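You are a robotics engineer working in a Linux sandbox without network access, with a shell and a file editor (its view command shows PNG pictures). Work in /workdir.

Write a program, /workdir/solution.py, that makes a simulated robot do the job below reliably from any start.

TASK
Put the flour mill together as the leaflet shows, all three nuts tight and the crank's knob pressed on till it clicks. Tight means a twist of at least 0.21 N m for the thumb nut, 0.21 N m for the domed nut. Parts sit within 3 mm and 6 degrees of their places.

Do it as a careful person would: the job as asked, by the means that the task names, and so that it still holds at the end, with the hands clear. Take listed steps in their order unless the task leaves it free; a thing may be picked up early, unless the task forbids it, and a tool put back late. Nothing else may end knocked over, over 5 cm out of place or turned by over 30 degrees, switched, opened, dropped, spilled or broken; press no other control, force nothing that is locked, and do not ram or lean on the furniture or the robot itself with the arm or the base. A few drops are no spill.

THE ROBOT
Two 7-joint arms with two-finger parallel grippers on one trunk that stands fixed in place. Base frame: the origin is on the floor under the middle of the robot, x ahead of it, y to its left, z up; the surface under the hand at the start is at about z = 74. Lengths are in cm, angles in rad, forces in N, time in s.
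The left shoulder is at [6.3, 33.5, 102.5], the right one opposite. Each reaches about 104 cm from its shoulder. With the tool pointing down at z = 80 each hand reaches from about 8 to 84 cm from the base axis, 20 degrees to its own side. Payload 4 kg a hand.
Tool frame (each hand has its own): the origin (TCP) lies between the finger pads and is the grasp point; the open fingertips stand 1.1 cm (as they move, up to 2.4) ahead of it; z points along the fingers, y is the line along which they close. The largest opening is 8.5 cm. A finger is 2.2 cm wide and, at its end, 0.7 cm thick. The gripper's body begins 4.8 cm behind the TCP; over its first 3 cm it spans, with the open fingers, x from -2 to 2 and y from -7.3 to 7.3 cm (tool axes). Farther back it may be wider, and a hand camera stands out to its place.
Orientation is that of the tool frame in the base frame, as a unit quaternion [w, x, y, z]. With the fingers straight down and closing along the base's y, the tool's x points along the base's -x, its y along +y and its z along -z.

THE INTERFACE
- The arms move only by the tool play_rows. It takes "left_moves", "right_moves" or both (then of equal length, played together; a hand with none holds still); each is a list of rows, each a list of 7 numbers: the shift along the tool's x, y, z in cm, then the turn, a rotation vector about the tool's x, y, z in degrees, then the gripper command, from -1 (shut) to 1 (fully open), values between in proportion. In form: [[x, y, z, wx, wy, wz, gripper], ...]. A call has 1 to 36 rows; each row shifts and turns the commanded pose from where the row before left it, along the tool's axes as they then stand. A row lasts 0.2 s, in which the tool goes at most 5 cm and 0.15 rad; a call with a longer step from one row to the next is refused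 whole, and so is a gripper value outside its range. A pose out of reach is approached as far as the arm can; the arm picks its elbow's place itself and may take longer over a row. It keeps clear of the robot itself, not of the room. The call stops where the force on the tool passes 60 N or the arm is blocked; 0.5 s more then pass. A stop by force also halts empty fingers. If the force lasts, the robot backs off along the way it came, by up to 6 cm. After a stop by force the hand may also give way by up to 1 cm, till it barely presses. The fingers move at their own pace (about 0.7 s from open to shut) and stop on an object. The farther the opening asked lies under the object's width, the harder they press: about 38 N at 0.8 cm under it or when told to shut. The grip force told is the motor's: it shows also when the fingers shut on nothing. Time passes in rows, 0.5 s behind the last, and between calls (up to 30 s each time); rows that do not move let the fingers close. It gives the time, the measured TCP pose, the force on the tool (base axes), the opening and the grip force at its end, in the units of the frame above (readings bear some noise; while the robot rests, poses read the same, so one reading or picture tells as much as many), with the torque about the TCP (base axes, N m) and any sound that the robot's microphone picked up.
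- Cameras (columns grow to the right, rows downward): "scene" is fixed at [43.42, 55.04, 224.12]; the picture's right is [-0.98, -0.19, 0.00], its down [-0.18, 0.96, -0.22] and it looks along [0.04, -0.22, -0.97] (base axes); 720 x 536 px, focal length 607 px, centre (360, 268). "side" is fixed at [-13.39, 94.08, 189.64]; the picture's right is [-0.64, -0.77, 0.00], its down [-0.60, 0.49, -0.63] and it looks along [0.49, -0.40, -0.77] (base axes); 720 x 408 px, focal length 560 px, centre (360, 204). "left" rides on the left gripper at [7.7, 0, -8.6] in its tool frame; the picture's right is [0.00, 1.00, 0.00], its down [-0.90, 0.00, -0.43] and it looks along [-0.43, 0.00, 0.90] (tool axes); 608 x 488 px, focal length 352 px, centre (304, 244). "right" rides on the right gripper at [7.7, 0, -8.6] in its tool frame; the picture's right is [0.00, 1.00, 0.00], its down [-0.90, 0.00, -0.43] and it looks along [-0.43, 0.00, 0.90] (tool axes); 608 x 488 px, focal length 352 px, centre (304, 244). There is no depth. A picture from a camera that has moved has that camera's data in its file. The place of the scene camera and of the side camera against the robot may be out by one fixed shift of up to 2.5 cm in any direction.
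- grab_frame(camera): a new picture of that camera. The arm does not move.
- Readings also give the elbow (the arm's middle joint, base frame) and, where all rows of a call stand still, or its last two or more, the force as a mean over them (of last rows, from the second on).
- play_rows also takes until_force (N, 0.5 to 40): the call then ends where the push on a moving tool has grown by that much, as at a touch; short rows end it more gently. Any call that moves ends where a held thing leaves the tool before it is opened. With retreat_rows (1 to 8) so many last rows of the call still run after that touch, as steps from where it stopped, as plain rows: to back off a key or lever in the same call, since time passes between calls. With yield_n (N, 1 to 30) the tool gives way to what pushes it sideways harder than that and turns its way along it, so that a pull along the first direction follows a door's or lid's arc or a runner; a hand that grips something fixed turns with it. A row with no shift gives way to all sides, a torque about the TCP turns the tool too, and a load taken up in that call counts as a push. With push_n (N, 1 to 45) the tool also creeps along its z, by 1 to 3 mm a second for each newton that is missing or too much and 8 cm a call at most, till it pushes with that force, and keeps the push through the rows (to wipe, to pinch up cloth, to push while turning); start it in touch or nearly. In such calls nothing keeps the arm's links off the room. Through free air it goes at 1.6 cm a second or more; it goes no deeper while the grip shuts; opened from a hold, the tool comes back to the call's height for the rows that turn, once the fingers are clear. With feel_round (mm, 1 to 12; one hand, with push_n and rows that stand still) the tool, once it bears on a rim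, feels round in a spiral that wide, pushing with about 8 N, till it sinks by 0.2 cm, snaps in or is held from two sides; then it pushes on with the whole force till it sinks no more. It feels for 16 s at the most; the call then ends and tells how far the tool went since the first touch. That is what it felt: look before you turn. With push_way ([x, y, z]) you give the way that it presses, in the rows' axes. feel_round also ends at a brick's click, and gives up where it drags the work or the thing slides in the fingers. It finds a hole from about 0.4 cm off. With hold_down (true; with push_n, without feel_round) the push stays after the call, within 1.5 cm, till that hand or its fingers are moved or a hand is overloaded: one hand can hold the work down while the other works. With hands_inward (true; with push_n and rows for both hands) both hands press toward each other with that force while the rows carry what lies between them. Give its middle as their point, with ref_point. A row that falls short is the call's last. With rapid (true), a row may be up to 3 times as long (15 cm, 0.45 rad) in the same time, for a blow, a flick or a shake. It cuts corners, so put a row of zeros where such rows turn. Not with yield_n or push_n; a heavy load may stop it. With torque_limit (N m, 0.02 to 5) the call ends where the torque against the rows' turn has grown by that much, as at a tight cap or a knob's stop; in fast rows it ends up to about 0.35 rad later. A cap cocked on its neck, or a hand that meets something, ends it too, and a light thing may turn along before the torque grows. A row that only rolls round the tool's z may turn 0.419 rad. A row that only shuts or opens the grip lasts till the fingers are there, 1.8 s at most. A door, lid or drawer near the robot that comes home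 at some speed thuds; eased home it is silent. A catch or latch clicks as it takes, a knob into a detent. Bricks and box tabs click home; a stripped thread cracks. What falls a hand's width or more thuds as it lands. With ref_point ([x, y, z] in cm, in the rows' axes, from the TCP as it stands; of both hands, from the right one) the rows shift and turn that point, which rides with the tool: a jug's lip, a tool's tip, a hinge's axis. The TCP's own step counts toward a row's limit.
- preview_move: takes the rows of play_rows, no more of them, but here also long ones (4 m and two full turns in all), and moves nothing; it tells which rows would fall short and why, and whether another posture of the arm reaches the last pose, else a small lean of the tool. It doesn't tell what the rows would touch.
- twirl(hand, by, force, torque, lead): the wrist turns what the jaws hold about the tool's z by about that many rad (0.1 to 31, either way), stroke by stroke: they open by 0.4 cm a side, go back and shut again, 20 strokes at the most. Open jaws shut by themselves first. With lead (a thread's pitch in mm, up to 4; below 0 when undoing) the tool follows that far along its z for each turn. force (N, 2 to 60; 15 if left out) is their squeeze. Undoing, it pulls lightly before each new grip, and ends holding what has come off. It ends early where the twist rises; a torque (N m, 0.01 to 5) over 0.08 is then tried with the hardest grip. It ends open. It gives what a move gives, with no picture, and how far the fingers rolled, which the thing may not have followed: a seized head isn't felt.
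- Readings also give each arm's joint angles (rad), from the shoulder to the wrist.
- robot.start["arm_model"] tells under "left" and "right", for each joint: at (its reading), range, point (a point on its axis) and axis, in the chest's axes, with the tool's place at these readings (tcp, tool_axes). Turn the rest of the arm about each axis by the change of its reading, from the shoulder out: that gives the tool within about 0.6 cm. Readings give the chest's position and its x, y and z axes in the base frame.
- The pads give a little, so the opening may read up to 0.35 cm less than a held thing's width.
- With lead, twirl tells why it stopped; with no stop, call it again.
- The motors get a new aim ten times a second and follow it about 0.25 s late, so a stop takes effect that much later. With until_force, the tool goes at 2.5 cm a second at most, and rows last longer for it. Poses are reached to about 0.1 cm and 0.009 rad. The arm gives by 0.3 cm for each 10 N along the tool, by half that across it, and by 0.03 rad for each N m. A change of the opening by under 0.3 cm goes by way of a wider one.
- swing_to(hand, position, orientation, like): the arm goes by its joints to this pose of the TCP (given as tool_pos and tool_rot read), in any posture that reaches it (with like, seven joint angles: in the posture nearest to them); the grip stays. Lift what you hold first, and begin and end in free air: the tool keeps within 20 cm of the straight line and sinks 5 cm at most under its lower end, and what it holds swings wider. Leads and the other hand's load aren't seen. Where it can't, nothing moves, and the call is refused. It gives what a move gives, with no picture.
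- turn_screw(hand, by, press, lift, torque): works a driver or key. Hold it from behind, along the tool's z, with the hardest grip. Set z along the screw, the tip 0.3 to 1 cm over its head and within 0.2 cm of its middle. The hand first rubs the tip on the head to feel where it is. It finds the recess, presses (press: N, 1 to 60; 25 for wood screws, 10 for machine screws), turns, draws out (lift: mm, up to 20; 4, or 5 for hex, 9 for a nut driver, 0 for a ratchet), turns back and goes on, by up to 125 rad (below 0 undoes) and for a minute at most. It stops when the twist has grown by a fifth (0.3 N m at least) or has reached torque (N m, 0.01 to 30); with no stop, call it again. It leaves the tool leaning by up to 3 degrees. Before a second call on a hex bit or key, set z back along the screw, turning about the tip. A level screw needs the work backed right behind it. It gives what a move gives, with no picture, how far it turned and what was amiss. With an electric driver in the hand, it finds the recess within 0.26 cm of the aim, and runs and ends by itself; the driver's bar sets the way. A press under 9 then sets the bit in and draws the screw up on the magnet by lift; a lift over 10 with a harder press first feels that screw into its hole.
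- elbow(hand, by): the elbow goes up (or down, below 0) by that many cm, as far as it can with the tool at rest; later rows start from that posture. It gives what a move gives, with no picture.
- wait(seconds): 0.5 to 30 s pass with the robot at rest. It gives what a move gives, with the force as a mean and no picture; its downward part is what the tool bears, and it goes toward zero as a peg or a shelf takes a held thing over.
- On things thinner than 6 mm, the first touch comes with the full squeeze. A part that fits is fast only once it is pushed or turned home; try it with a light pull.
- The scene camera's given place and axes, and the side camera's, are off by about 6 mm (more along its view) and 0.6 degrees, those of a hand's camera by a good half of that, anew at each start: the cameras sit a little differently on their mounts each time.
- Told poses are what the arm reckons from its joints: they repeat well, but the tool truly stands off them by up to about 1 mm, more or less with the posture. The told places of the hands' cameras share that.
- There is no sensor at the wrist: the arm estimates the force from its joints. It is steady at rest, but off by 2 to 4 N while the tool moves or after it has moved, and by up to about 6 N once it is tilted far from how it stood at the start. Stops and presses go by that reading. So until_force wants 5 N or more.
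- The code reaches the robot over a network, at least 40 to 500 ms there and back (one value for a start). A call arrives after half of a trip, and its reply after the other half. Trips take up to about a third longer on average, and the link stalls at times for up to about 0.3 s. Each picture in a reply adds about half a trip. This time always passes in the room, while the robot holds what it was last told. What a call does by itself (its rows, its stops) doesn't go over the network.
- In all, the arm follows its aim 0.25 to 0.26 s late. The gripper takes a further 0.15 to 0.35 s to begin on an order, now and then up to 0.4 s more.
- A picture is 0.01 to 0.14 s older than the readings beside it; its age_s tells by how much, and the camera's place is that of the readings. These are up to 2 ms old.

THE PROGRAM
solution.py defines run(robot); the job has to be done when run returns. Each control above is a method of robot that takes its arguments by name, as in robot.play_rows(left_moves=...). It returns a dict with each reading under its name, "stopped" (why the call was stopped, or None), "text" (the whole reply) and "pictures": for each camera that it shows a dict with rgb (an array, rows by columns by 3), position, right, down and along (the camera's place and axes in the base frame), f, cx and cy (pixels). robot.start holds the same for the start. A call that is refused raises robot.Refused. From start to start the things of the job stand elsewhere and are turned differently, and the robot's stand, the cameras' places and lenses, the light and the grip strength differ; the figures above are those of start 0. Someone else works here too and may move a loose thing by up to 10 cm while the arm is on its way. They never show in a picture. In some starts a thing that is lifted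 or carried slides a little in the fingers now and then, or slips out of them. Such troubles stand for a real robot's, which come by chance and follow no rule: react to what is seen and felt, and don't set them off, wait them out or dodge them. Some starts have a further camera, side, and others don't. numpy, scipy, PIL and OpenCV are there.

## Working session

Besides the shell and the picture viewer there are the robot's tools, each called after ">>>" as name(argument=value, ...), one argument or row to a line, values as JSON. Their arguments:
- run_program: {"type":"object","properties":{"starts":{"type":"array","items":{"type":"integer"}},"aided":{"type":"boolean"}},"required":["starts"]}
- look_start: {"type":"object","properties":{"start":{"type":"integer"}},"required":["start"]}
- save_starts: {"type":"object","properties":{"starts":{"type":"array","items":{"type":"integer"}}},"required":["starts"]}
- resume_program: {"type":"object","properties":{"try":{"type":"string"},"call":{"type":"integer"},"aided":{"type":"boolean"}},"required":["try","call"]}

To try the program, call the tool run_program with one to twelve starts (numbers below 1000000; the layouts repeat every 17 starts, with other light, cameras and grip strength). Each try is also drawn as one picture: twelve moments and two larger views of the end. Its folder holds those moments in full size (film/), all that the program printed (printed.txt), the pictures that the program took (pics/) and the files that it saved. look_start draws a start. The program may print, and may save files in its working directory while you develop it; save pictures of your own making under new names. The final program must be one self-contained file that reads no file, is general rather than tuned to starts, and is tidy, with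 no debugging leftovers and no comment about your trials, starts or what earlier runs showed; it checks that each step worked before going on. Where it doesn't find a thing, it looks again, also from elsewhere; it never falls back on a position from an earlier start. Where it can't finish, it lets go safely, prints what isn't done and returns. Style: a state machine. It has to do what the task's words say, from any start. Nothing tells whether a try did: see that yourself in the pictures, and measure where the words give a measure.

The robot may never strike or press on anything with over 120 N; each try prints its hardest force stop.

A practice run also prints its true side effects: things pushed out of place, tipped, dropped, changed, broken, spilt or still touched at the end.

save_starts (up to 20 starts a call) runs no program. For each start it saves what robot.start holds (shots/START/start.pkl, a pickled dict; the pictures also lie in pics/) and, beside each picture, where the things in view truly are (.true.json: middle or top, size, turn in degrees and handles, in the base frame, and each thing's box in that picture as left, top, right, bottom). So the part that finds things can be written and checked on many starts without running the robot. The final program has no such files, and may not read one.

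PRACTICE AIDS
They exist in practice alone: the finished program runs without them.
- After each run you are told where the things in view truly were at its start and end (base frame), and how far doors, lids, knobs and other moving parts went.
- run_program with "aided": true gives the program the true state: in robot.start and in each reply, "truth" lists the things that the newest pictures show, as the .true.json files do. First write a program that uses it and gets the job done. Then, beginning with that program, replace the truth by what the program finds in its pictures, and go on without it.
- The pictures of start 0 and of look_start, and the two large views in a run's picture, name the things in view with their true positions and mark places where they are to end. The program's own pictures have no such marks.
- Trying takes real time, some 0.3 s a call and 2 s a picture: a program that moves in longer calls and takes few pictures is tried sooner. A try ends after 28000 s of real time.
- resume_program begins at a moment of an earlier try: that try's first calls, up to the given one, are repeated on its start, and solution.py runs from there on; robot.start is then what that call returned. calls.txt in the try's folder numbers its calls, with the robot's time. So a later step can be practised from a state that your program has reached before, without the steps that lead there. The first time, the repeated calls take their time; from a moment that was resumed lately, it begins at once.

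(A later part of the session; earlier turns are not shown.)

```bash
cd /workdir && cat src/00_head.py src/10_geometry.py src/20_chain.py src/30_shapes.py src/35_kit.py
```

```text
"""Assembles the flour mill in the order of its leaflet.

Lengths are in cm, forces in N, and angles in degrees except for joints and rotation vectors.
Poses are 4 x 4 matrices in the robot's base frame.
"""
import itertools
from enum import Enum, auto
from functools import cached_property

import cv2
import numpy as np
from scipy.spatial.transform import Rotation


class Setback(Exception):
    """A step did not go as planned."""


# ---------------------------------------------------------------- poses and solids

def shift(x=0.0, y=0.0, z=0.0):
    pose = np.eye(4)
    pose[:3, 3] = x, y, z
    return pose


def twist(rotation_vector):
    pose = np.eye(4)
    pose[:3, :3] = cv2.Rodrigues(np.array(rotation_vector, float))[0]
    return pose


def turn(axis, degrees):
    return twist(np.eye(3)['xyz'.index(axis)] * np.radians(degrees))


def inverse(pose):
    result = np.eye(4)
    result[:3, :3] = pose[:3, :3].T
    result[:3, 3] = -pose[:3, :3].T @ pose[:3, 3]
    return result


def moved(pose, points):
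    """The points carried by a pose, or by each of a stack of poses."""
    return np.asarray(points) @ np.swapaxes(pose[..., :3, :3], -1, -2) + (
        pose[:3, 3] if pose.ndim == 2 else pose[..., None, :3, 3])


def placed(pose, position):
    """The pose with its origin put at a position."""
    result = pose.copy()
    result[:3, 3] = position
    return result


def unit(vectors):
    vectors = np.asarray(vectors, float)
    return vectors / (np.linalg.norm(vectors, axis=-1, keepdims=True) + 1e-12)


def rotation_between(first, second):
    """The rotation vector from one pose to another, in the axes of the first."""
    return Rotation.from_matrix(first[:3, :3].T @ second[:3, :3]).as_rotvec()


def distance(first, second):
    return float(np.linalg.norm(first[:3, 3] - second[:3, 3]))


def angle(first, second):
    """Degrees between two directions."""
    return float(np.degrees(np.arccos(np.clip(unit(first) @ unit(second), -1, 1))))


def heading(pose):
    """Degrees by which a nearly upright pose is turned about the vertical."""
    return float(np.degrees(np.arctan2(pose[1, 0] - pose[0, 1], pose[0, 0] + pose[1, 1])))


def wrapped(degrees, period=360.0):
    return (degrees + period / 2) % period - period / 2


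def blend(first, second, share):
    position = first[:3, 3] + share * (second[:3, 3] - first[:3, 3])
    return placed(first @ twist(share * rotation_between(first, second)), position)


UP = np.array([0.0, 0.0, 1.0])


def aim(yaw, lean):
    """A tool pointing down and leant toward the heading yaw, its camera on top."""
    return turn('z', yaw) @ turn('x', 180) @ turn('y', lean)


class Solid:
    """A box, or a cylinder along z, given by its pose and half sizes."""

    def __init__(self, pose, half, is_round=False):
        self.pose, self.half, self.is_round = pose, np.array(half, float), is_round

    def at(self, pose):
        return Solid(pose @ self.pose, self.half, self.is_round)

    def gap(self, points):
        """Signed distances from points to the surface."""
        x, y, z = np.moveaxis((points - self.pose[:3, 3]) @ self.pose[:3, :3], -1, 0)
        over = [np.abs(z) - self.half[2]]
        if self.is_round:
            over.append(np.hypot(x, y) - self.half[0])
        else:
            over += [np.abs(x) - self.half[0], np.abs(y) - self.half[1]]
        over = np.array(over)
        return np.sqrt((np.maximum(over, 0) ** 2).sum(0)) + np.minimum(over.max(0), 0)

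    def hides(self, points, eye, grow=0.0):
        """Which of the points lie behind this solid as seen from the eye."""
        start = (points - self.pose[:3, 3]) @ self.pose[:3, :3]
        ray = (eye - points) @ self.pose[:3, :3] + 1e-9
        half = self.half + grow
        one, other = (-half - start) / ray, (half - start) / ray
        enter, leave = np.minimum(one, other), np.maximum(one, other)
        if self.is_round:
            square = (ray[:, :2] ** 2).sum(1)
            middle = -(start[:, :2] * ray[:, :2]).sum(1) / square
            spread = middle ** 2 - ((start[:, :2] ** 2).sum(1) - half[0] ** 2) / square
            spread = np.sign(spread) * np.sqrt(np.abs(spread))
            enter[:, :2], leave[:, :2] = (middle - spread)[:, None], (middle + spread)[:, None]
        return np.maximum(enter.max(1), 0) < np.minimum(leave.min(1), 1)


def box(x0, x1, y0, y1, z0, z1):
    low, high = np.array([x0, y0, z0], float), np.array([x1, y1, z1], float)
    return Solid(shift(*(low + high) / 2), np.abs(high - low) / 2)


def post(radius, z0, z1, x=0.0, y=0.0):
    return Solid(shift(x, y, (z0 + z1) / 2), [radius, radius, (z1 - z0) / 2], True)


def clearance(solids, points, radii=0.0, enough=6.0):
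    """The least gap, at most `enough`, between the solids and each set of balls."""
    flat = points.reshape(-1, 3)
    reach = enough + np.max(radii)
    low, high = flat.min(0) - reach, flat.max(0) + reach
    least = np.full(points.shape[:-2], float(enough))
    for solid in solids:
        extent, centre = np.abs(solid.pose[:3, :3]) @ solid.half, solid.pose[:3, 3]
        if np.all(centre + extent > low) and np.all(centre - extent < high):
            least = np.minimum(least, (solid.gap(points) - radii).min(-1))
    return least


# ---------------------------------------------------------------- arm kinematics

class Chain:
    """The joints of one arm: where its links are, and which postures reach a pose."""

    SWIVELS = np.radians(np.arange(-70, 71, 10))

    def __init__(self, model, chest):
        self.low, self.high = np.array(model['range']).T
        self.axes, self.points = unit(model['axis']), np.array(model['point']) + chest
        self.rest = shift(*(np.array(model['tcp']) + chest))
        self.rest[:3, :3] = Rotation.from_matrix(np.array(model['tool_axes']).T).as_matrix()
        axes, points, tool = self.links(-np.array([model['at']]))
        self.axes, self.points, self.rest = axes[0], points[0], tool[0]
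        self.signs = np.sign(self.axes.sum(1))
        self.shoulder = np.r_[self.points[0, :2], self.points[1, 2]]
        self.lengths = np.diff(np.r_[self.points[1::2, 2], self.rest[2, 3]])

    def links(self, postures):
        """Joint axes, joint points and tool poses for a stack of postures."""
        frame = np.tile(np.eye(4), (len(postures), 1, 1))
        step, axes, points = frame.copy(), [], []
        for axis, point, angles in zip(self.axes, self.points, postures.T):
            axes.append(frame[:, :3, :3] @ axis)
            points.append(frame[:, :3, :3] @ point + frame[:, :3, 3])
            step[:, :3, :3] = Rotation.from_rotvec(np.outer(angles, axis)).as_matrix()
            step[:, :3, 3] = point - step[:, :3, :3] @ point
            frame = frame @ step
        return np.stack(axes, 1), np.stack(points, 1), frame @ self.rest

    def postures(self, poses):
        """Rough postures, [pose, choice, joint], over elbow swivels and both wrist flips."""
        upper, fore, hand = self.lengths
        line = poses[:, :3, 3] - hand * poses[:, :3, 2] - self.shoulder
        span = np.linalg.norm(line, axis=1)
        bend = np.arccos(np.clip((span ** 2 - upper ** 2 - fore ** 2) / (2 * upper * fore), -1, 1))
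        rise = np.arctan2(fore * np.sin(bend), upper + fore * np.cos(bend))
        along, count = unit(line), len(self.SWIVELS)
        side = unit(np.cross(UP, along))
        hinge = (np.cos(self.SWIVELS)[:, None] * side[:, None]
                 + np.sin(self.SWIVELS)[:, None] * np.cross(along, side)[:, None]).reshape(-1, 3)
        along, bend, rise = (np.repeat(value, count, 0) for value in (along, bend, rise))
        plane = np.stack([np.cross(hinge, along), hinge, along], -1)
        upper_arm = plane @ Rotation.from_rotvec(np.outer(-rise, [0, 1, 0])).as_matrix()
        forearm = plane @ Rotation.from_rotvec(np.outer(bend - rise, [0, 1, 0])).as_matrix()
        wrist = np.swapaxes(forearm, 1, 2) @ np.repeat(poses[:, :3, :3], count, 0) @ self.rest[:3, :3].T

        def roll_pitch_roll(matrix, flip):
            return [np.arctan2(flip * matrix[:, 1, 2], flip * matrix[:, 0, 2]),
                    flip * np.arccos(np.clip(matrix[:, 2, 2], -1, 1)),
                    np.arctan2(flip * matrix[:, 2, 1], -flip * matrix[:, 2, 0])]

        flips = [np.stack(roll_pitch_roll(upper_arm, 1) + [bend] + roll_pitch_roll(wrist, flip), -1)
                 for flip in (1, -1)]
        return np.concatenate([each.reshape(len(poses), count, 7) for each in flips], 1) * self.signs

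    def polished(self, posture, pose):
        """The exact posture next to a rough one."""
        for _ in range(6):
            axes, points, tool = (value[0] for value in self.links(posture[None]))
            jacobian = np.c_[np.cross(axes, tool[:3, 3] - points), 30 * axes].T
            error = np.r_[pose[:3, 3] - tool[:3, 3], 30 * tool[:3, :3] @ rotation_between(tool, pose)]
            posture = posture + jacobian.T @ np.linalg.solve(jacobian @ jacobian.T + 0.1 * np.eye(6), error)
        return posture

    def strain(self, postures):
        """How awkward postures are; infinite near a joint's end or a stretched elbow."""
        room = np.minimum(postures - self.low, self.high - postures)
        room[..., 3] = np.minimum(room[..., 3] + 0.07, postures[..., 3] - 0.3)
        cost = (np.maximum(0.55 - room, 0) ** 2).sum(-1) * 12
        cost += 0.6 * postures[..., 2] ** 2 + 4 * np.maximum(0.4 - np.abs(postures[..., 5]), 0)
        cost += 3 * np.maximum(0.3 - postures[..., 1], 0)
        return np.where(room.min(-1) > 0.14, cost, np.inf)

    def balls(self, postures):
        """Centres of balls of radius ARM_RADIUS along the links, and the tool poses."""
        _, points, tool = self.links(postures)
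        shares = np.linspace(0.2, 1, 5)[:, None]
        centres = [points[:, None, a] + shares * (points[:, None, b] - points[:, None, a])
                   for a, b in ((1, 3), (3, 5), (5, 6))]
        return np.concatenate(centres, 1), tool


# ---------------------------------------------------------------- shapes and their outlines

def spaced(length, step):
    """Shares along an edge that keep off its ends."""
    count = max(2, int(round(length / step)))
    return (np.arange(count)[:, None] + 0.5) / count


class Block:
    """A box-shaped piece of a shape."""

    def __init__(self, *bounds):
        self.solids = [box(*bounds)]
        self.low, self.high = np.sort(np.reshape(bounds, (3, 2)), axis=1).T.astype(float)

    def depth(self, points):
        return np.minimum(points - self.low, self.high - points).min(-1)

    def edges(self, step):
        for corner in itertools.product(*zip(self.low, self.high)):
            for axis, length in enumerate(self.high - corner):
                if length > 0:
                    points = corner + spaced(length, step) * length * np.eye(3)[axis]
                    yield points, np.tile(np.eye(3)[axis], (len(points), 1))

    def horizons(self, eye, step):
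        return []


class Lathe:
    """A round piece of a shape, given as (height, radius) pairs from the bottom up."""

    def __init__(self, *profile, pose=np.eye(4)):
        self.heights, self.radii = np.array(profile, float).T
        self.pose, self.back = pose, inverse(pose)
        self.walls = [(*low, *high) for low, high in zip(profile, profile[1:]) if high[0] > low[0]]
        self.solids = []
        for z0, r0, z1, r1 in self.walls:
            cuts = np.linspace((z0, r0), (z1, r1), 2 + int(abs(r1 - r0) / 0.7))
            self.solids += [post(max(a[1], b[1]), a[0], b[0]).at(pose) for a, b in zip(cuts, cuts[1:])]

    def depth(self, points):
        x, y, z = np.moveaxis(moved(self.back, points), -1, 0)
        return np.minimum(np.interp(z, self.heights, self.radii) - np.hypot(x, y),
                          np.minimum(z - self.heights[0], self.heights[-1] - z))

    def edges(self, step):
        for height, radius in zip(self.heights, self.radii):
            angles = 2 * np.pi * spaced(max(2 * np.pi * radius, 16 * step), step)[:, 0]
            cos, sin = np.cos(angles), np.sin(angles)
            yield (moved(self.pose, np.c_[radius * cos, radius * sin, height + 0 * cos]),
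                   np.c_[-sin, cos, 0 * cos] @ self.pose[:3, :3].T)

    def horizons(self, eye, step):
        """The lines along which the walls curve out of sight."""
        x, y, z = moved(self.back, eye)
        for z0, r0, z1, r1 in self.walls:
            cosine = (r0 + (z - z0) * (r1 - r0) / (z1 - z0)) / (np.hypot(x, y) + 1e-9)
            if abs(cosine) < 1 and np.hypot(z1 - z0, r1 - r0) > 0.3:
                for side in np.arctan2(y, x) + np.arccos(cosine) * np.array([-1, 1]):
                    out = np.array([np.cos(side), np.sin(side), 0])
                    low, high = moved(self.pose, [r0 * out + z0 * UP, r1 * out + z1 * UP])
                    seen = np.linalg.norm(np.cross(high - low, unit(eye - low)))
                    points = low + spaced(seen, step) * (high - low)
                    yield points, np.tile(unit(high - low), (len(points), 1))


class Shape:
    """Pieces less holes; tells which edges show from a given eye point."""

    def __init__(self, pieces, holes=(), step=0.2):
        self.pieces, self.holes, self.step = pieces, holes, step
        self.solids = [solid for piece in pieces for solid in piece.solids]
        edges = [edge for piece in [*pieces, *holes] for edge in piece.edges(step)]
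        points, tangents = (np.vstack(each) for each in zip(*edges))
        first = unit(np.cross(tangents, [0.31, 0.53, 0.79]))
        second = np.cross(tangents, first)
        filled = np.mean([self.inside(points + 0.05 * (np.cos(a) * first + np.sin(a) * second))
                          for a in np.arange(24) * np.pi / 12], 0)
        keep = (filled > 0.05) & (filled < 0.95)
        self.points, self.tangents = points[keep], tangents[keep]
        self.sharp = np.abs(filled[keep] - 0.5) > 0.15
        self.low, self.high = self.points.min(0), self.points.max(0)
        self.centre, self.size = (self.low + self.high) / 2, float(np.linalg.norm(self.high - self.low))
        self.march = np.r_[0.12, np.arange(0.3, min(self.size, 14), 0.27)]

    def inside(self, points, margin=0.0):
        result = np.any([piece.depth(points) > margin for piece in self.pieces], 0)
        for hole in self.holes:
            result &= hole.depth(points) < -margin
        return result

    def outline(self, eye):
        """Points and tangents of the edges that the eye sees."""
        edges = [(self.points, self.tangents)]
        edges += [edge for piece in self.pieces for edge in piece.horizons(eye, self.step)]
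        points, tangents = (np.vstack(each) for each in zip(*edges))
        rays = unit(eye - points)
        shown = ~self.inside(points - 0.2 * rays, 0.005)
        shown[:len(self.sharp)] |= self.sharp
        shown &= ~self.inside(points + self.march[:, None, None] * rays, 0.01).any(0)
        shown &= np.abs((rays * tangents).sum(1)) < 0.97
        return points[shown], tangents[shown]


class Wire:
    """Straight edges that always show."""

    def __init__(self, lines, step):
        edges = [(a + spaced(np.linalg.norm(b - a), step) * (b - a), unit(b - a))
                 for a, b in np.array(lines, float)]
        self.points = np.vstack([points for points, _ in edges])
        self.tangents = np.vstack([np.tile(tangent, (len(points), 1)) for points, tangent in edges])

    def outline(self, eye):
        return self.points, self.tangents


# ---------------------------------------------------------------- the kit and the room
# Measured in the mill's frame: the origin lies on the floor under the spindle, the drawers open toward -x.

TABLE, BOARD, DECK = 74.0, 75.2, 82.2
ROOM = [box(-23.8, 28, -60, 60, 60, TABLE), box(27.5, 60, -150, 150, 0, 250), box(-30, 28, -150, -61, 0, 90.5),
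        box(-20, 28, -150, -64, 0, 95), box(-130, -50, 29, 100, 0, 162), box(-130, 28, 88, 150, 0, 250),
        box(0, 12, 16.5, 60, 0, 33).at(shift(8.3, 0, TABLE) @ turn('y', 16)), box(8.5, 28, 16.8, 60, 70, 75)]
ROD_Y, ROD_TOP, SLOT_Y, PLINTH = 7.55, 96.7, 4.75, 76.2
MILL = Shape(
    [Block(-6.6, 6.6, -10, 10, 79.9, DECK), Block(-6.2, 6.2, -9.6, 9.6, PLINTH, 79.9),
     Block(-8.8, 6.6, -10, 10, BOARD, PLINTH), Block(-21.85, 7.15, -44, 44, TABLE, BOARD),
     Block(0.4, 4.8, -19.4, -15, BOARD, 77.1)]
    + [Lathe((DECK, 0.4), (ROD_TOP, 0.4), pose=shift(y=y)) for y in (ROD_Y, -ROD_Y)],
    [Lathe((80, 1.0), (DECK, 1.0))] + [Block(-6.2, 4, y - 2.9, y + 2.9, PLINTH, 79.9) for y in (SLOT_Y, -SLOT_Y)],
    step=0.7)
```

```bash
cd /workdir && cat src/40_vision.py src/50_hand.py
```

```text
# ---------------------------------------------------------------- pictures and fitting

def sample(image, pixels, border=cv2.BORDER_REPLICATE):
    """Bilinear samples of an image on a two-dimensional array of (column, row)."""
    return cv2.remap(image, pixels.astype(np.float32), None, cv2.INTER_LINEAR, borderMode=border)


class View:
    """A picture with the pose of its camera, and the solids of the hand that blocks part of it."""

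    def __init__(self, picture, correction=np.eye(4)):
        axes = np.stack([picture['right'], picture['down'], picture['along']], 1)
        self.told = shift(*picture['position'])
        self.told[:3, :3] = Rotation.from_matrix(axes).as_matrix()
        self.pose = self.told @ correction
        self.rgb, self.focal = picture['rgb'], picture['f']
        self.middle = np.array([picture['cx'], picture['cy']]) - 0.5
        self.limits = np.array(self.rgb.shape[1::-1]) - 1
        self.blockers = []

    @property
    def eye(self):
        return self.pose[:3, 3]

    @cached_property
    def image(self):
        """The picture with its dark tones spread and its grain smoothed."""
        return cv2.GaussianBlur(100 * np.log(self.rgb.astype(np.float32) + 40), (0, 0), 0.7)

    @cached_property
    def grain(self):
        """Per pixel, the doubled direction across a crisp edge, of length 0 to 1."""
        def tensor(image):
            dx, dy = (cv2.Sobel(image, cv2.CV_32F, i, 1 - i, scale=1 / 8) for i in (1, 0))
            return (dx * dx - dy * dy).sum(2), 2 * (dx * dy).sum(2), (dx * dx + dy * dy).sum(2)

        cos, sin, power = tensor(self.image)
        crisp = np.sqrt(power) - 0.8 * np.sqrt(tensor(cv2.GaussianBlur(self.image, (0, 0), 3.5))[2])
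        crisp = np.maximum(crisp, 0) ** 2
        weight = crisp / (crisp + 1.0) / (power + 1e-6)
        return np.dstack([cos * weight, sin * weight]).astype(np.float32)

    def pixels(self, in_camera):
        return self.middle + self.focal * in_camera[..., :2] / np.maximum(in_camera[..., 2:], 0.1)

    def project(self, points):
        return self.pixels((points - self.eye) @ self.pose[:3, :3])

    def covers(self, pixels):
        return np.all((pixels > 3) & (pixels < self.limits - 3), -1)

    def shows(self, points, solids=()):
        """Which of the points lie in the picture and behind none of the solids."""
        shown = self.covers(self.project(points))
        for solid in [*self.blockers, *solids]:
            shown &= ~solid.hides(points, self.eye)
        return shown

    def trace(self, shape, pose, solids=()):
        """The shown outline of a shape at a pose: its own points, their pixels and normals."""
        points, tangents = shape.outline(moved(inverse(pose), self.eye))
        world = moved(pose, points)
        pixels = self.project(world)
        shown = self.covers(pixels) if solids is None else self.shows(world, solids)
        along = unit(self.project(moved(pose, points + 0.01 * tangents)) - pixels)
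        return points[shown], pixels[shown], (along[:, ::-1] * [1, -1])[shown]

    def edges_near(self, pixels, normals, reach, rising=False):
        """For each pixel, the offset along its normal to the likeliest edge, and a trust of 0 to 1."""
        steps = np.arange(-reach - 1.5, reach + 1.6, 0.5)
        lines = pixels[:, None] + steps[:, None] * normals[:, None]
        aside = (normals[:, ::-1] * [1, -1])[:, None]
        profile = sum(sample(self.image, lines + k * aside) for k in (-1.3, 0, 1.3)) / 3
        slope = profile[:, 2:] - profile[:, :-2]
        slope = np.maximum(slope.sum(2), 0) if rising else np.linalg.norm(slope, axis=2)
        before, here, after, steps = slope[:, :-2], slope[:, 1:-1], slope[:, 2:], steps[2:-2]
        peaks = np.where((here >= before) & (here > after), here, 0)
        best = (peaks / (peaks + 8) * np.exp(-0.5 * (steps / reach) ** 2)).argmax(1)
        rows = np.arange(len(best))
        before, here, after, peak = (each[rows, best] for each in (before, here, after, peaks))
        offsets = steps[best] + np.clip(0.25 * (after - before) / (2 * here - before - after + 1e-6), -0.3, 0.3)
        grain = sample(self.grain, (pixels + offsets[:, None] * normals)[None])[0]
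        return offsets, np.maximum((grain * doubled(normals)).sum(1), 0) ** 2 * (peak > 0)


def doubled(normals):
    return np.c_[normals[:, 0] ** 2 - normals[:, 1] ** 2, 2 * normals[:, 0] * normals[:, 1]]


def adjust(sightings, poses_of, spreads, reaches, start=None):
    """Finds the parameters that lay outlines on the edges in pictures.

    A sighting is (view, shape, solids in the way); poses_of(parameters) gives a pose for each.
    Returns the parameters and, for each sighting, its outline points and how well each is borne out.
    """
    spreads = np.array(spreads, float)
    scaled = np.zeros(len(spreads)) if start is None else start / spreads

    def measure(reach):
        found = []
        for (view, shape, solids), pose in zip(sightings, poses_of(scaled * spreads)):
            points, pixels, normals = view.trace(shape, pose, solids)
            offsets, trust = (view.edges_near(pixels, normals, reach, solids is None)
                              if len(points) else (np.zeros(0), np.zeros(0)))
            found.append((points, pixels + offsets[:, None] * normals, normals, trust, offsets))
        return found

    def misses(values, found):
        return np.concatenate([((view.project(moved(pose, points)) - edges) * normals).sum(1)
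                               for (view, _, _), pose, (points, edges, normals, _, _)
                               in zip(sightings, poses_of(values * spreads), found)])

    for reach in reaches:
        found = measure(reach)
        trust = np.concatenate([each[3] for each in found])
        miss = misses(scaled, found)
        slopes = np.array([misses(scaled + step, found) - miss for step in 1e-3 * np.eye(len(scaled))]) / 1e-3
        change = np.zeros(len(scaled))
        for tolerance in np.array([0.7, 0.45, 0.3, 0.3]) * reach:
            weighted = slopes * 0.5 * trust / (1 + ((miss + change @ slopes) / tolerance) ** 2) ** 2
            change = -np.linalg.solve(weighted @ slopes.T + np.eye(len(scaled)), weighted @ miss + scaled)
        scaled = scaled + change
    return scaled * spreads, [(points, np.sqrt(trust) * np.exp(-0.5 * (offsets / 1.2) ** 2))
                              for points, _, _, trust, offsets in measure(2)]


def nudged(pose, pivot, values):
    """The pose shifted along and turned about the axes of the pivot."""
    return pivot @ shift(*values[:3]) @ twist(np.radians(values[3:])) @ inverse(pivot) @ pose


def fit(views, shape, pose, spreads, solids=(), reaches=(6, 4, 2.5, 2), axes=np.eye(4)):
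    """Refines the pose of a shape; returns it with the share of its outline that was seen."""
    pivot = placed(axes, moved(pose, shape.centre))
    values, support = adjust([(view, shape, solids) for view in views],
                             lambda values: [nudged(pose, pivot, values)] * len(views), spreads, reaches)
    support = np.concatenate([each for _, each in support])
    return nudged(pose, pivot, values), float(support.sum() / max(len(support), 30))


# ---------------------------------------------------------------- the hands

WIDEST = 8.5
ARM_RADIUS = 5.0
CAMERA_MOUNT = shift(7.7, 0, -8.6) @ turn('y', -25.51) @ turn('z', 90)
ROBOT_SOLIDS = [box(-15, 16, -52, 52, 0, 76), post(4, 74, 230, -9), post(5.5, 74, 96, 6, 33), post(5.5, 74, 96, 6, -33)]


def tip_reach(opening):
    """How far the fingertips stand ahead of the TCP."""
    return float(np.sqrt(5.715 ** 2 - (opening / 2 - 0.49) ** 2) - 3.27)


def finger_joints(opening):
    """The (y, z) of a finger's linkage: inner pivot, inner hinge, outer hinge, outer bend."""
    hinge = np.array([opening / 2 + 0.78, tip_reach(opening) - 4.45])
    swing = np.arcsin(3.76 / 5.715) - np.arcsin((opening / 2 - 0.49) / 5.715) - 0.12
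    bend = np.array([3.06, -8.3]) + 3.17 * np.array([np.cos(swing), np.sin(swing)])
    return np.array([1.27, -7.7]), hinge, hinge + [1.75, -0.65], bend


def hand_balls(opening):
    """Balls that fill the hand, as rows of x, y, z and radius in the tool frame; the pads come first."""
    half, tip = opening / 2, tip_reach(opening)
    pivot, hinge, outer, bend = finger_joints(opening)
    side = [(x, half + 0.35, tip - back, 0.35) for x in (-0.75, 0, 0.75) for back in (0.38, 1.1, 1.9, 2.7, 3.4)]
    side += [(0, half + 0.75, tip - back, 0.7) for back in (1.9, 2.8, 3.7)]
    side += [(x, *spot, 0.65) for x in (-1.35, 0, 1.35) for spot in np.linspace(hinge, pivot, 5)[:4]]
    side += [(x, *spot, 0.8) for x in (-0.6, 0.6) for spot in np.linspace(outer, bend, 4)]
    side += [(x, 0.9, -5.8, 1.0) for x in (-1, 1)]
    side += [(0, 2, -8, 2), (-4.3, 0.9, -9.5, 1.5), (6.3, 3.2, -14.7, 2.1)]
    balls = [(x, sign * y, z, radius) for x, y, z, radius in side for sign in (1, -1)]
    balls += [(2.6, 0, -9.8, 1.4), (5.5, 0, -11.2, 1.1), (8.2, 0, -10.0, 1.9), (6.3, 0, -14.7, 2.1)]
    return np.array(balls + [(0, 0, z, 4.3) for z in (-12, -16, -21, -26, -31)])


def hand_solids(opening):
    """Boxes round what the hand's own camera sees of it, in the tool frame."""
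    half, tip = opening / 2, tip_reach(opening)
    pivot, hinge, outer, _ = finger_joints(opening)
    solids = [box(-2, 2, -1.7, 1.7, -8, -4.75)]
    for sign in (1, -1):
        solids += [box(-1.2, 1.2, sign * (half - 0.08), sign * (half + 0.85), tip - 3.85, tip + 0.08),
                   box(-0.8, 0.8, sign * half, sign * (half + 1.5), tip - 4.5, tip - 0.6)]
        for a, b, width in ((pivot, hinge, 2.0), (outer, hinge, 1.4)):
            lean = np.degrees(np.arctan2(sign * (a[0] - b[0]), b[1] - a[1]))
            pose = shift(0, sign * (a[0] + b[0]) / 2, (a[1] + b[1]) / 2) @ turn('x', lean)
            solids.append(Solid(pose, [width, 0.7, np.linalg.norm(b - a) / 2 + 0.65]))
    return solids


def quaternion(pose):
    return np.roll(Rotation.from_matrix(pose[:3, :3]).as_quat(), 1).tolist()


class Link:
    """The line to the robot; keeps the newest readings."""

    def __init__(self, robot):
        self.robot, self.readings = robot, robot.start

    def call(self, control, **arguments):
        try:
            reply = getattr(self.robot, control)(**arguments)
        except self.robot.Refused as refusal:
            raise Setback(f'{control} was refused: {refusal}') from refusal
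        if 'time_s' in reply:
            self.readings = reply
        return reply


class Hand:
    """One arm with its gripper and camera.

    Its poses are reckoned from the camera's told place, so that they agree with what the camera measures.
    """

    def __init__(self, link, name):
        self.link, self.name = link, name
        self.chain = Chain(link.robot.start['arm_model'][name], np.array(link.readings['chest position']))
        self.correction = np.eye(4)
        self.offset = np.zeros(3)
        self.command = self.pose
        self.opening = WIDEST
        self.load = np.zeros((0, 4))

    def read(self, what):
        return np.array(self.link.readings[f'{self.name}_{what}'], float)

    @property
    def pose(self):
        pose = shift(*(self.read('tool_pos') + self.offset))
        pose[:3, :3] = Rotation.from_quat(np.roll(self.read('tool_rot'), -1)).as_matrix()
        return pose

    @property
    def width(self):
        return float(self.read('gripper_width'))

    def look(self):
        view = View(self.link.call('grab_frame', camera=self.name)['pictures'][self.name], self.correction)
        view.tool = view.told @ inverse(CAMERA_MOUNT)
        view.blockers = [solid.at(view.tool) for solid in hand_solids(self.width)]
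        change = view.tool[:3, 3] - self.pose[:3, 3]
        self.offset, self.command = self.offset + change, shift(*change) @ self.command
        return view

    def solids(self):
        """The arm and hand as obstacles for the other arm."""
        _, points, tool = (value[0] for value in self.chain.links(self.read('joint angles')[None]))
        solids = [box(-5.5, 10, -4.6, 4.6, -17, -8).at(tool), box(-2, 2, -7.3, 7.3, -9, -2.5).at(tool)]
        solids += [solid.at(tool) for solid in hand_solids(self.width)]
        for a, b in ((1, 3), (3, 5), (5, 6)):
            along = points[b] - points[a]
            pose = placed(twist(unit(np.cross(UP, along)) * np.radians(angle(UP, along))), points[a])
            solids.append(post(ARM_RADIUS, -4, np.linalg.norm(along) + 4).at(pose))
        return solids

    def follow(self, poses, **options):
        """Plays one row for each pose; tells whether the call was stopped."""
        for first in range(0, len(poses), 36):
            chunk = [self.command] + list(poses[first:first + 36])
            rows = [[*(inverse(a) @ b)[:3, 3].tolist(), *np.degrees(rotation_between(a, b)).tolist(),
                     2 * self.opening / WIDEST - 1] for a, b in zip(chunk, chunk[1:])]
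            if self.link.call('play_rows', **{f'{self.name}_moves': rows}, **options)['stopped']:
                way = [blend(a, b, share) for a, b in zip(chunk, chunk[1:]) for share in np.linspace(0, 1, 12)]
                here = self.pose
                self.command = min(way, key=lambda pose: distance(pose, here))
                self.resync()
                return True
            self.command = chunk[-1]
        return False

    def resync(self):
        """Takes the measured pose as the commanded one if they lie apart; tells whether they agreed."""
        agreed = (distance(self.pose, self.command) < 0.4
                  and np.linalg.norm(rotation_between(self.pose, self.command)) < 0.025)
        if not agreed:
            self.command = self.pose
        return agreed

    def slide(self, target, step=2.5, **options):
        """Moves in a straight line, in touch with something or not; tells whether it was stopped."""
        turning = np.linalg.norm(rotation_between(self.command, target))
        count = 1 + int(max(distance(self.command, target) / step, turning / 0.13))
        shares = np.arange(1, count + 1) / count
        if step > 1 and distance(self.command, target) + 20 * turning > 1:
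            shares = np.r_[shares[:-1], 1 - 0.3 / count, 1]
        return self.follow([blend(self.command, target, share) for share in shares], **options)

    def move(self, target, step=2.5, **options):
        """Moves in a straight line through free air."""
        stopped = self.slide(target, step, **options)
        if not stopped and not self.resync() and distance(self.pose, target) < 1.5:
            stopped = self.slide(target, step, **options)
        if stopped or not self.resync() or distance(self.pose, target) > 0.5:
            raise Setback(f'the {self.name} hand was held up')

    def settle(self, target):
        """Trims the last fraction of a millimetre off a move."""
        for _ in range(2):
            error = target[:3, 3] - self.pose[:3, 3]
            if np.linalg.norm(error) > 0.06:
                self.follow([shift(*0.8 * error) @ self.command] * 2)

    def grip(self, opening):
        self.opening = float(np.clip(opening, 0, WIDEST))
        self.follow([self.command] * 2)

    def gaps(self, postures, solids):
        """For each posture, the room round the arm, the hand and its load."""
        arm, tool = self.chain.balls(postures)
        balls = np.vstack([hand_balls(max(self.width, self.opening)), self.load])
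        centres = moved(tool, balls[:, :3])
        upper_arm = np.concatenate([arm[:, :4], np.tile(self.chain.shoulder, (len(arm), 1, 1))], 1)
        own = np.linalg.norm(centres[:, :, None] - upper_arm[:, None], axis=3).min(2) - balls[:, 3] - ARM_RADIUS
        return np.min([clearance(solids, arm, ARM_RADIUS), own.min(1) - 1,
                       clearance(solids + ROBOT_SOLIDS, centres, balls[:, 3])], 0)

    def reach(self, paths, solids):
        """For paths of tool poses, [path, step], the cost of the best posture and that posture."""
        count, steps = paths.shape[:2]
        postures = self.chain.postures(paths.reshape(-1, 4, 4)).reshape(count, steps, -1, 7)
        cost = self.chain.strain(postures).max(1)
        cost[np.abs(np.diff(postures, axis=1)).max((1, 3), initial=0) > 1.3] = np.inf
        cost += 0.25 * np.abs(postures[:, 0] - self.read('joint angles')).max(-1)
        costs, best = np.full(count, np.inf), np.zeros((count, 7))
        for choice in np.argsort(cost, 1).T[:12]:
            todo = np.flatnonzero(np.isinf(costs) & np.isfinite(cost[np.arange(count), choice]))
            if len(todo):
                arm = self.chain.balls(postures[todo, :, choice[todo]].reshape(-1, 7))[0][:, :11]
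                todo = todo[clearance(solids, arm.reshape(len(todo), -1, 3), ARM_RADIUS) > 3]
                costs[todo], best[todo] = cost[todo, choice[todo]], postures[todo, 0, choice[todo]]
        return costs, best

    def route(self, goal, solids):
        """Postures to swing through, without touching anything, to a goal posture."""
        start = self.read('joint angles')
        need = min(2.0, self.gaps(np.array([start, goal]), solids).min() - 0.2)

        def is_clear(a, b):
            return self.gaps(np.linspace(a, b, 3 + int(np.abs(b - a).max() / 0.04)), solids).min() > need

        def raised(posture, height):
            pose = self.chain.links(posture[None])[2][0]
            return self.chain.polished(posture, shift(z=max(height - pose[2, 3], 0)) @ pose)

        routes = [[]]
        for height in (94, 104, 112):
            first, last = raised(start, height), raised(goal, height)
            routes += [[last], [first], [first, last]]
        random = np.random.default_rng(0)
        for height in (0, 106) * 40:
            first, last = raised(start, height), raised(goal, height)
            routes.append([first, (first + last) / 2 + random.normal(0, 0.35, 7), last])
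        for route in routes:
            stops = [start, *route, goal]
            if (all(np.all((stop > self.chain.low) & (stop < self.chain.high)) for stop in route)
                    and all(is_clear(a, b) for a, b in zip(stops, stops[1:]))):
                return [stop for a, b in zip(stops, stops[1:]) if np.abs(b - a).max() > 0.002
                        for stop in self.legs(a, b)]
        raise Setback(f'the {self.name} arm has no clear way')

    def legs(self, start, goal):
        """Splits a swing until the tool keeps near the straight line in each leg."""
        way = self.chain.links(np.linspace(start, goal, 9))[2][:, :3, 3]
        if np.linalg.norm(way - np.linspace(way[0], way[-1], 9), axis=1).max() < 4.5:
            return [goal]
        return self.legs(start, (start + goal) / 2) + self.legs((start + goal) / 2, goal)

    def travel(self, target, solids, posture=None):
        """Swings the arm to a tool pose, round the solids."""
        if posture is None:
            (cost,), (posture,) = self.reach(target[None, None], solids)
            if np.isinf(cost):
                raise Setback(f'the {self.name} arm does not reach')
        stops = self.route(self.chain.polished(posture, target), solids)
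        for index, stop in enumerate(stops, 1):
            pose = target if index == len(stops) else self.chain.links(stop[None])[2][0]
            self.link.call('swing_to', hand=self.name, position=(pose[:3, 3] - self.offset).tolist(),
                           orientation=quaternion(pose), like=stop.tolist())
            self.command = pose
            if not self.resync() and distance(self.pose, pose) > 1:
                raise Setback(f'the {self.name} arm was held up')
```

```bash
cd /workdir && cat tools/off.py tools/cal1.py tools/mont.py exp/dbg.py exp/e4.py; ls runs; ls runs/003_start0 | head -100; ls runs/005_start0; cat tools/geo.py
```

```text
import glob,pickle,sys,re,json
for f in sorted(glob.glob('/workdir/src/*.py')): exec(compile(open(f).read(),f,'exec'))
np.set_printoptions(suppress=True,precision=3,linewidth=170)
def lv(f):
    d=pickle.load(open(f,'rb')); T=d['told']
    v=View(dict(right=T[:3,0],down=T[:3,1],along=T[:3,2],position=T[:3,3],rgb=cv2.imdecode(d['png'],1),f=d['focal'],cx=d['middle'][0]+.5,cy=d['middle'][1]+.5))
    v.pose=d['pose']; v.d=d; v.tool=T@inverse(CAMERA_MOUNT); v.file=f
    if 'width' in d: v.blockers=[s.at(v.tool) for s in hand_solids(d['width'])]
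    return v
def overlay(v,items,size=600,pad=15,box=None,dots=True):
    P=[v.trace(s,p,sol)[1] for s,p,sol in items]; P=np.vstack(P) if P else np.zeros((0,2))
    if box is None:
        if len(P): c=(P.min(0)+P.max(0))/2; r=(P.max(0)-P.min(0)).max()/2+pad
        else: c=np.array([304,244]); r=304
    else: c=np.array(box[:2]); r=box[2]
    k=size/2/r; A=np.array([[k,0,size/2-k*c[0]],[0,k,size/2-k*c[1]]])
    im=cv2.warpAffine(v.rgb,A,(size,size),flags=cv2.INTER_CUBIC)
    if dots:
      for p in P: cv2.circle(im,tuple(np.round((A@[*p,1])*8).astype(int)),8 if size>=400 else 5,(0,120,255),-1,cv2.LINE_AA,3)
    return im
def label(im,t): cv2.putText(im,t,(3,13),0,.42,(0,0,0),3,cv2.LINE_AA); cv2.putText(im,t,(3,13),0,.42,(0,255,255),1,cv2.LINE_AA); return im
def show(ims,cols=3,out='/workdir/v/a.png'):
    ims=list(ims); ims+=[ims[0]*0]*(-len(ims)%cols)
    cv2.imwrite(out,np.vstack([np.hstack(ims[i:i+cols]) for i in range(0,len(ims),cols)])[...,::-1])
def truth(s):
    T={}
    for f in glob.glob(f'/workdir/shots/{s%17}/pics/*.true.json'):
        for t in json.load(open(f))['things']: T[(t['name'],tuple(t['centre']))]=t
    return list(T.values())
from off import *
FL=np.array([[1.1,-4.982,-2.441,1.1,-4.986,.381],[1,-5.016,.943,1,-4.358,.973],[.64,-4.255,.993,-.507,-4.255,.947],[-.96,-4.255,.384,-.891,-4.255,-2.639],[1.95,-2.993,-4.938,1.95,-2.352,-5.724],[.9,-6.55,-3.439,.9,-6.029,-3.259],[.75,-5.621,-2.263,.75,-5.621,-1.204],[1.45,-1.422,-5.136,1.45,-.776,-5.132],[1.45,-.667,-5.146,1.45,-.088,-5.296]]).reshape(-1,2,3)
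def cal(V,mill,M=MILL,x0=None):
    hs=[0 if v.d['tag'][0]=='l' else 1 for v in V]
    def poses(x):
        m=shift(x[12],x[13])@mill@turn('z',x[14]); C=[inverse(shift(*x[6*h:6*h+3])@twist(np.radians(x[6*h+3:6*h+6]))) for h in(0,1)]
        return [v.pose@C[h]@inverse(v.told)@m for v,h in zip(V,hs)]
    x,s=adjust([(v,M,()) for v in V],poses,[.3,.3,.5,.4,.4,.4]*2+[1,1,.5],(10,7,5,3,2,2) if x0 is None else (2,),x0)
    return x,s,poses(x)
if __name__=='__main__':
  for r in('runs/005_start2','runs/005_start0'):
    V=[lv(f) for f in sorted(glob.glob(r+'/v*.pkl'))]
    x,s,P=cal(V,V[0].d['mill']); print(x,np.mean(np.concatenate([b for a,b in s])))
  show([overlay(V[i],[(MILL,P[i],())],800,box=(*V[i].project(moved(P[i],[0,0,81])),190)) for i in(0,6,9,10)],2)
import sys
from PIL import Image, ImageDraw
def mont(files,out='v/a.png',cols=3,scale=1.0,crop=None):
    ims=[Image.open(f).convert('RGB') for f in files]
    if crop: ims=[i.crop(crop) for i in ims]
    ims=[i.resize((int(i.width*scale),int(i.height*scale)),Image.LANCZOS) for i in ims]
    w=max(i.width for i in ims);h=max(i.height for i in ims)
    W=Image.new('RGB',(w*cols,h*((len(ims)+cols-1)//cols)))
    for k,(i,f) in enumerate(zip(ims,files)):
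        ImageDraw.Draw(i).text((2,2),'/'.join(f.split('/')[-3:])[-40:-4],fill=(0,255,255)); W.paste(i,(w*(k%cols),h*(k//cols)))
    W.save(out)
if __name__=='__main__':
    crop=None; a=sys.argv[3:]
    if ',' in a[0]: crop=tuple(map(int,a[0].split(','))); a=a[1:]
    mont(a,cols=int(sys.argv[1]),scale=float(sys.argv[2]),crop=crop)

import pickle, time
np.set_printoptions(suppress=True,precision=3,linewidth=170)
_N=[0]
def keep(view,tag,**extra):
    _N[0]+=1
    pickle.dump(dict(png=cv2.imencode('.png',view.rgb)[1],told=view.told,pose=view.pose,focal=view.focal,middle=view.middle,tag=tag,**extra),open(f'v{_N[0]:03d}_{tag}.pkl','wb'))
def truth_mill(robot):
    t=robot.start['truth']; t=t['things'] if isinstance(t,dict) else t
    s=[x for x in t if x['name']=='spindle'][0]['centre']; return shift(s[0]-2.6,s[1]+17.2)
def run(robot):
    link=Link(robot); H={n:Hand(link,n) for n in('left','right')}; mill=truth_mill(robot)
    fixed=[s.at(mill) for s in ROOM+[box(-24,28,-60,60,74,84),box(-3,5,-34,10,74,97)]]
    def solids(h): return fixed+H['left' if h=='right' else 'right'].solids()
    def shot(h,target,height,cands,tag):
        hand=H[h]; P=[]
        for yaw,lean in cands:
            R=aim(yaw,lean); cam=R@CAMERA_MOUNT; al=cam[:3,2]
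            P.append(placed(cam,moved(mill,target)+al*height/al[2])@inverse(CAMERA_MOUNT))
        P=np.array(P); c,q=hand.reach(P[:,None],solids(h)); b=hand_balls(8.5)
        c[clearance(solids(h),moved(P,b[:,:3]),b[:,3])<1.5]=np.inf
        k=c.argmin()
        if np.isinf(c[k]): print(tag,'unreachable'); return
        try: hand.travel(P[k],solids(h),q[k])
        except Setback as e: print(tag,e); return
        v=hand.look(); keep(v,h[0]+tag,mill=mill,width=hand.width)
        if any('hardest' in k for k in link.readings): print(h,tag,cands[k],round(c[k],2),link.readings['time_s'],hand.offset,[v for k,v in link.readings.items() if 'hardest' in k])
    def park(h):
        s=1 if h=='left' else -1
        H[h].travel(shift(35,s*33+s*(28 if s>0 else 5),112)@aim(0,0),solids(h))
    park('left')
    ring=lambda ls:[(yaw,l) for yaw in range(-180,180,30) for l in ls]
    near=lambda yaw,ls:[(yaw+d,l) for d in(-20,-10,0,10,20) for l in ls]
    for h,L in (('right',[((-2,0,82),29,near(60,[25]),'cal0'),((0,-4,78),26,near(-45,[-5,5]),'cal1'),((-3,-20,76),33,near(130,[0,10]),'cal2'),((-2,-8,78),32,near(20,[50]),'cal3')]+[((x,y,75),35,ring((15,25,35)),f'sur{i}') for i,(x,y) in enumerate([(14,-12),(14,-28),(8,-44),(-12,-44),(-12,-24),(-14,-4)])]),
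                ('left',[((-2,0,82),29,near(y,[l]),f'cal{i}') for i,(y,l) in enumerate([(110,-5),(40,25),(-40,50),(-90,-5)])]+[((x,y,75),35 if y<20 else 30,ring((15,25)),f'sur{i}') for i,(x,y) in enumerate([(12,6),(-14,12),(-12,30),(-12,47),(-2,47),(-2,28)])])):
        for t,z,c,tag in L: shot(h,t,z,c,tag)
        park(h)
002_start0
003_start0
004_start0
005_start0
005_start2
006_start1
006_start10
006_start11
006_start13
006_start14
006_start15
006_start3
006_start4
006_start5
006_start7
006_start8
006_start9
cal.p
calls.txt
cl0.pkl
cl0.png
cl1.pkl
cl1.png
cl2.pkl
cl2.png
cl3.pkl
cl3.png
cl4.pkl
cl4.png
cl5.pkl
cl5.png
cl6.pkl
cl6.png
cr0.pkl
cr0.png
cr1.pkl
cr1.png
cr2.pkl
cr2.png
cr3.pkl
cr3.png
cr4.pkl
cr4.png
cr5.pkl
cr5.png
cr6.pkl
cr6.png
f0.pkl
f0.png
f4.pkl
f4.png
film
film.png
g0.pkl
g0.png
g1.pkl
g1.png
g2.pkl
g2.png
g3.pkl
g3.png
g4.pkl
g4.png
g5.pkl
g5.png
l_base0.pkl
l_base0.png
l_base1.pkl
l_base1.png
l_base2.pkl
l_base2.png
l_base3.pkl
l_base3.png
l_case0.pkl
l_case0.png
l_case1.pkl
l_case1.png
l_drawer0.pkl
l_drawer0.png
l_drawer1.pkl
l_drawer1.png
l_hopper0.pkl
l_hopper0.png
l_hopper1.pkl
l_hopper1.png
l_hopper2.pkl
l_hopper2.png
l_upper0.pkl
l_upper0.png
l_upper1.pkl
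l_upper1.png
l_worm0.pkl
l_worm0.png
l_worm1.pkl
l_worm1.png
pics
printed.txt
r_bearing0.pkl
r_bearing0.png
r_bearing1.pkl
r_bearing1.png
r_bridge0.pkl
r_bridge0.png
r_bridge1.pkl
r_bridge1.png
r_bush0.pkl
r_bush0.png
r_bush1.pkl
r_bush1.png
r_crank0.pkl
r_crank0.png
r_crank1.pkl
r_crank1.png
r_knob.pkl
r_knob.png
r_nut0.pkl
r_nut0.png
calls.txt
film
film.png
pics
printed.txt
scene.pkl
solution.py
v001_rcal2.pkl
v002_rcal4.pkl
v003_rsur1.pkl
v004_rsur2.pkl
v005_rsur3.pkl
v006_rsur4.pkl
v007_rsur5.pkl
v008_lcal0.pkl
v009_lcal1.pkl
v010_lcal2.pkl
v011_lcal3.pkl
v012_lcal4.pkl
v013_lsur0.pkl
v014_lsur1.pkl
v015_lsur2.pkl
v016_lsur3.pkl
v017_lsur4.pkl
v018_lsur5.pkl
import numpy as np, pickle
def ray(p,u,v):
    d=np.array(p['along'])+(u-p['cx'])/p['f']*np.array(p['right'])+(v-p['cy'])/p['f']*np.array(p['down'])
    return np.array(p['position'],float),d/np.linalg.norm(d)
def onz(p,u,v,z):
    o,d=ray(p,u,v); return o+d*(z-o[2])/d[2]
def tri(obs):
    A=np.zeros((3,3));b=np.zeros(3)
    for p,u,v in obs:
        o,d=ray(p,u,v);M=np.eye(3)-np.outer(d,d);A+=M;b+=M@o
    return np.linalg.solve(A,b)
def proj(p,X):
    d=np.asarray(X,float)-np.array(p['position']); z=d@np.array(p['along'])
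    return np.stack([p['cx']+p['f']*(d@np.array(p['right']))/z,p['cy']+p['f']*(d@np.array(p['down']))/z],-1)
```

View /workdir/start0/pics/000_scene.png

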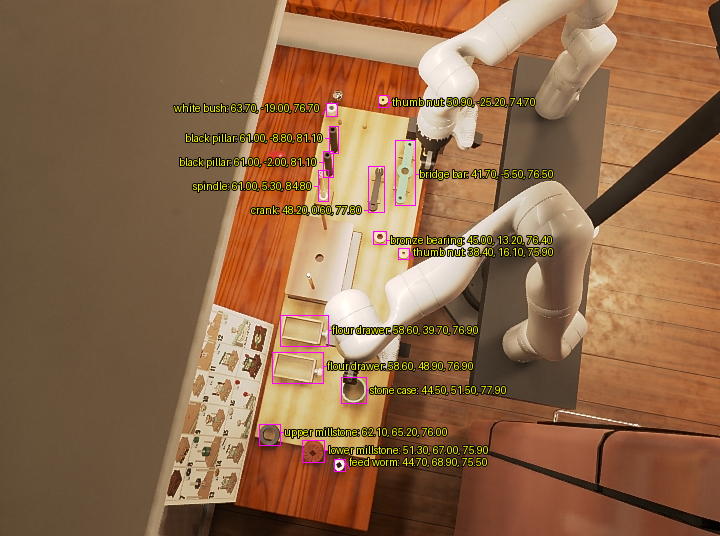

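```bash
cd /workdir && ls runs/003_start0/r_*.png runs/002_start0/ runs/004_start0 | tr '\n' ' '; python3 tools/mont.py 5 1.2 174,110,434,370 runs/003_start0/l_{case,drawer,hopper,upper,worm}{0,1}.png runs/003_start0/r_{bearing,bridge,bush,crank,nut}{0,1}.png
```

```text
runs/003_start0/r_bearing0.png runs/003_start0/r_bearing1.png runs/003_start0/r_bridge0.png runs/003_start0/r_bridge1.png runs/003_start0/r_bush0.png runs/003_start0/r_bush1.png runs/003_start0/r_crank0.png runs/003_start0/r_crank1.png runs/003_start0/r_knob.png runs/003_start0/r_nut0.png runs/003_start0/r_nut1.png runs/003_start0/r_nutb0.png runs/003_start0/r_nutb1.png runs/003_start0/r_pil.png runs/003_start0/r_sp0.png runs/003_start0/r_sp1.png runs/003_start0/r_sp2.png  runs/002_start0/: calls.txt film film.png leaf_0_48.pkl leaf_0_48.png leaf_0_60.pkl leaf_0_60.png leaf_0_72.pkl leaf_0_72.png leaf_1_48.pkl leaf_1_48.png leaf_1_60.pkl leaf_1_60.png leaf_1_72.pkl leaf_1_72.png leaf_2_48.pkl leaf_2_48.png leaf_2_60.pkl leaf_2_60.png leaf_2_72.pkl leaf_2_72.png leaf_all.pkl leaf_all.png pics printed.txt solution.py  runs/004_start0: calls.txt film film.png pics printed.txt solution.py 
```

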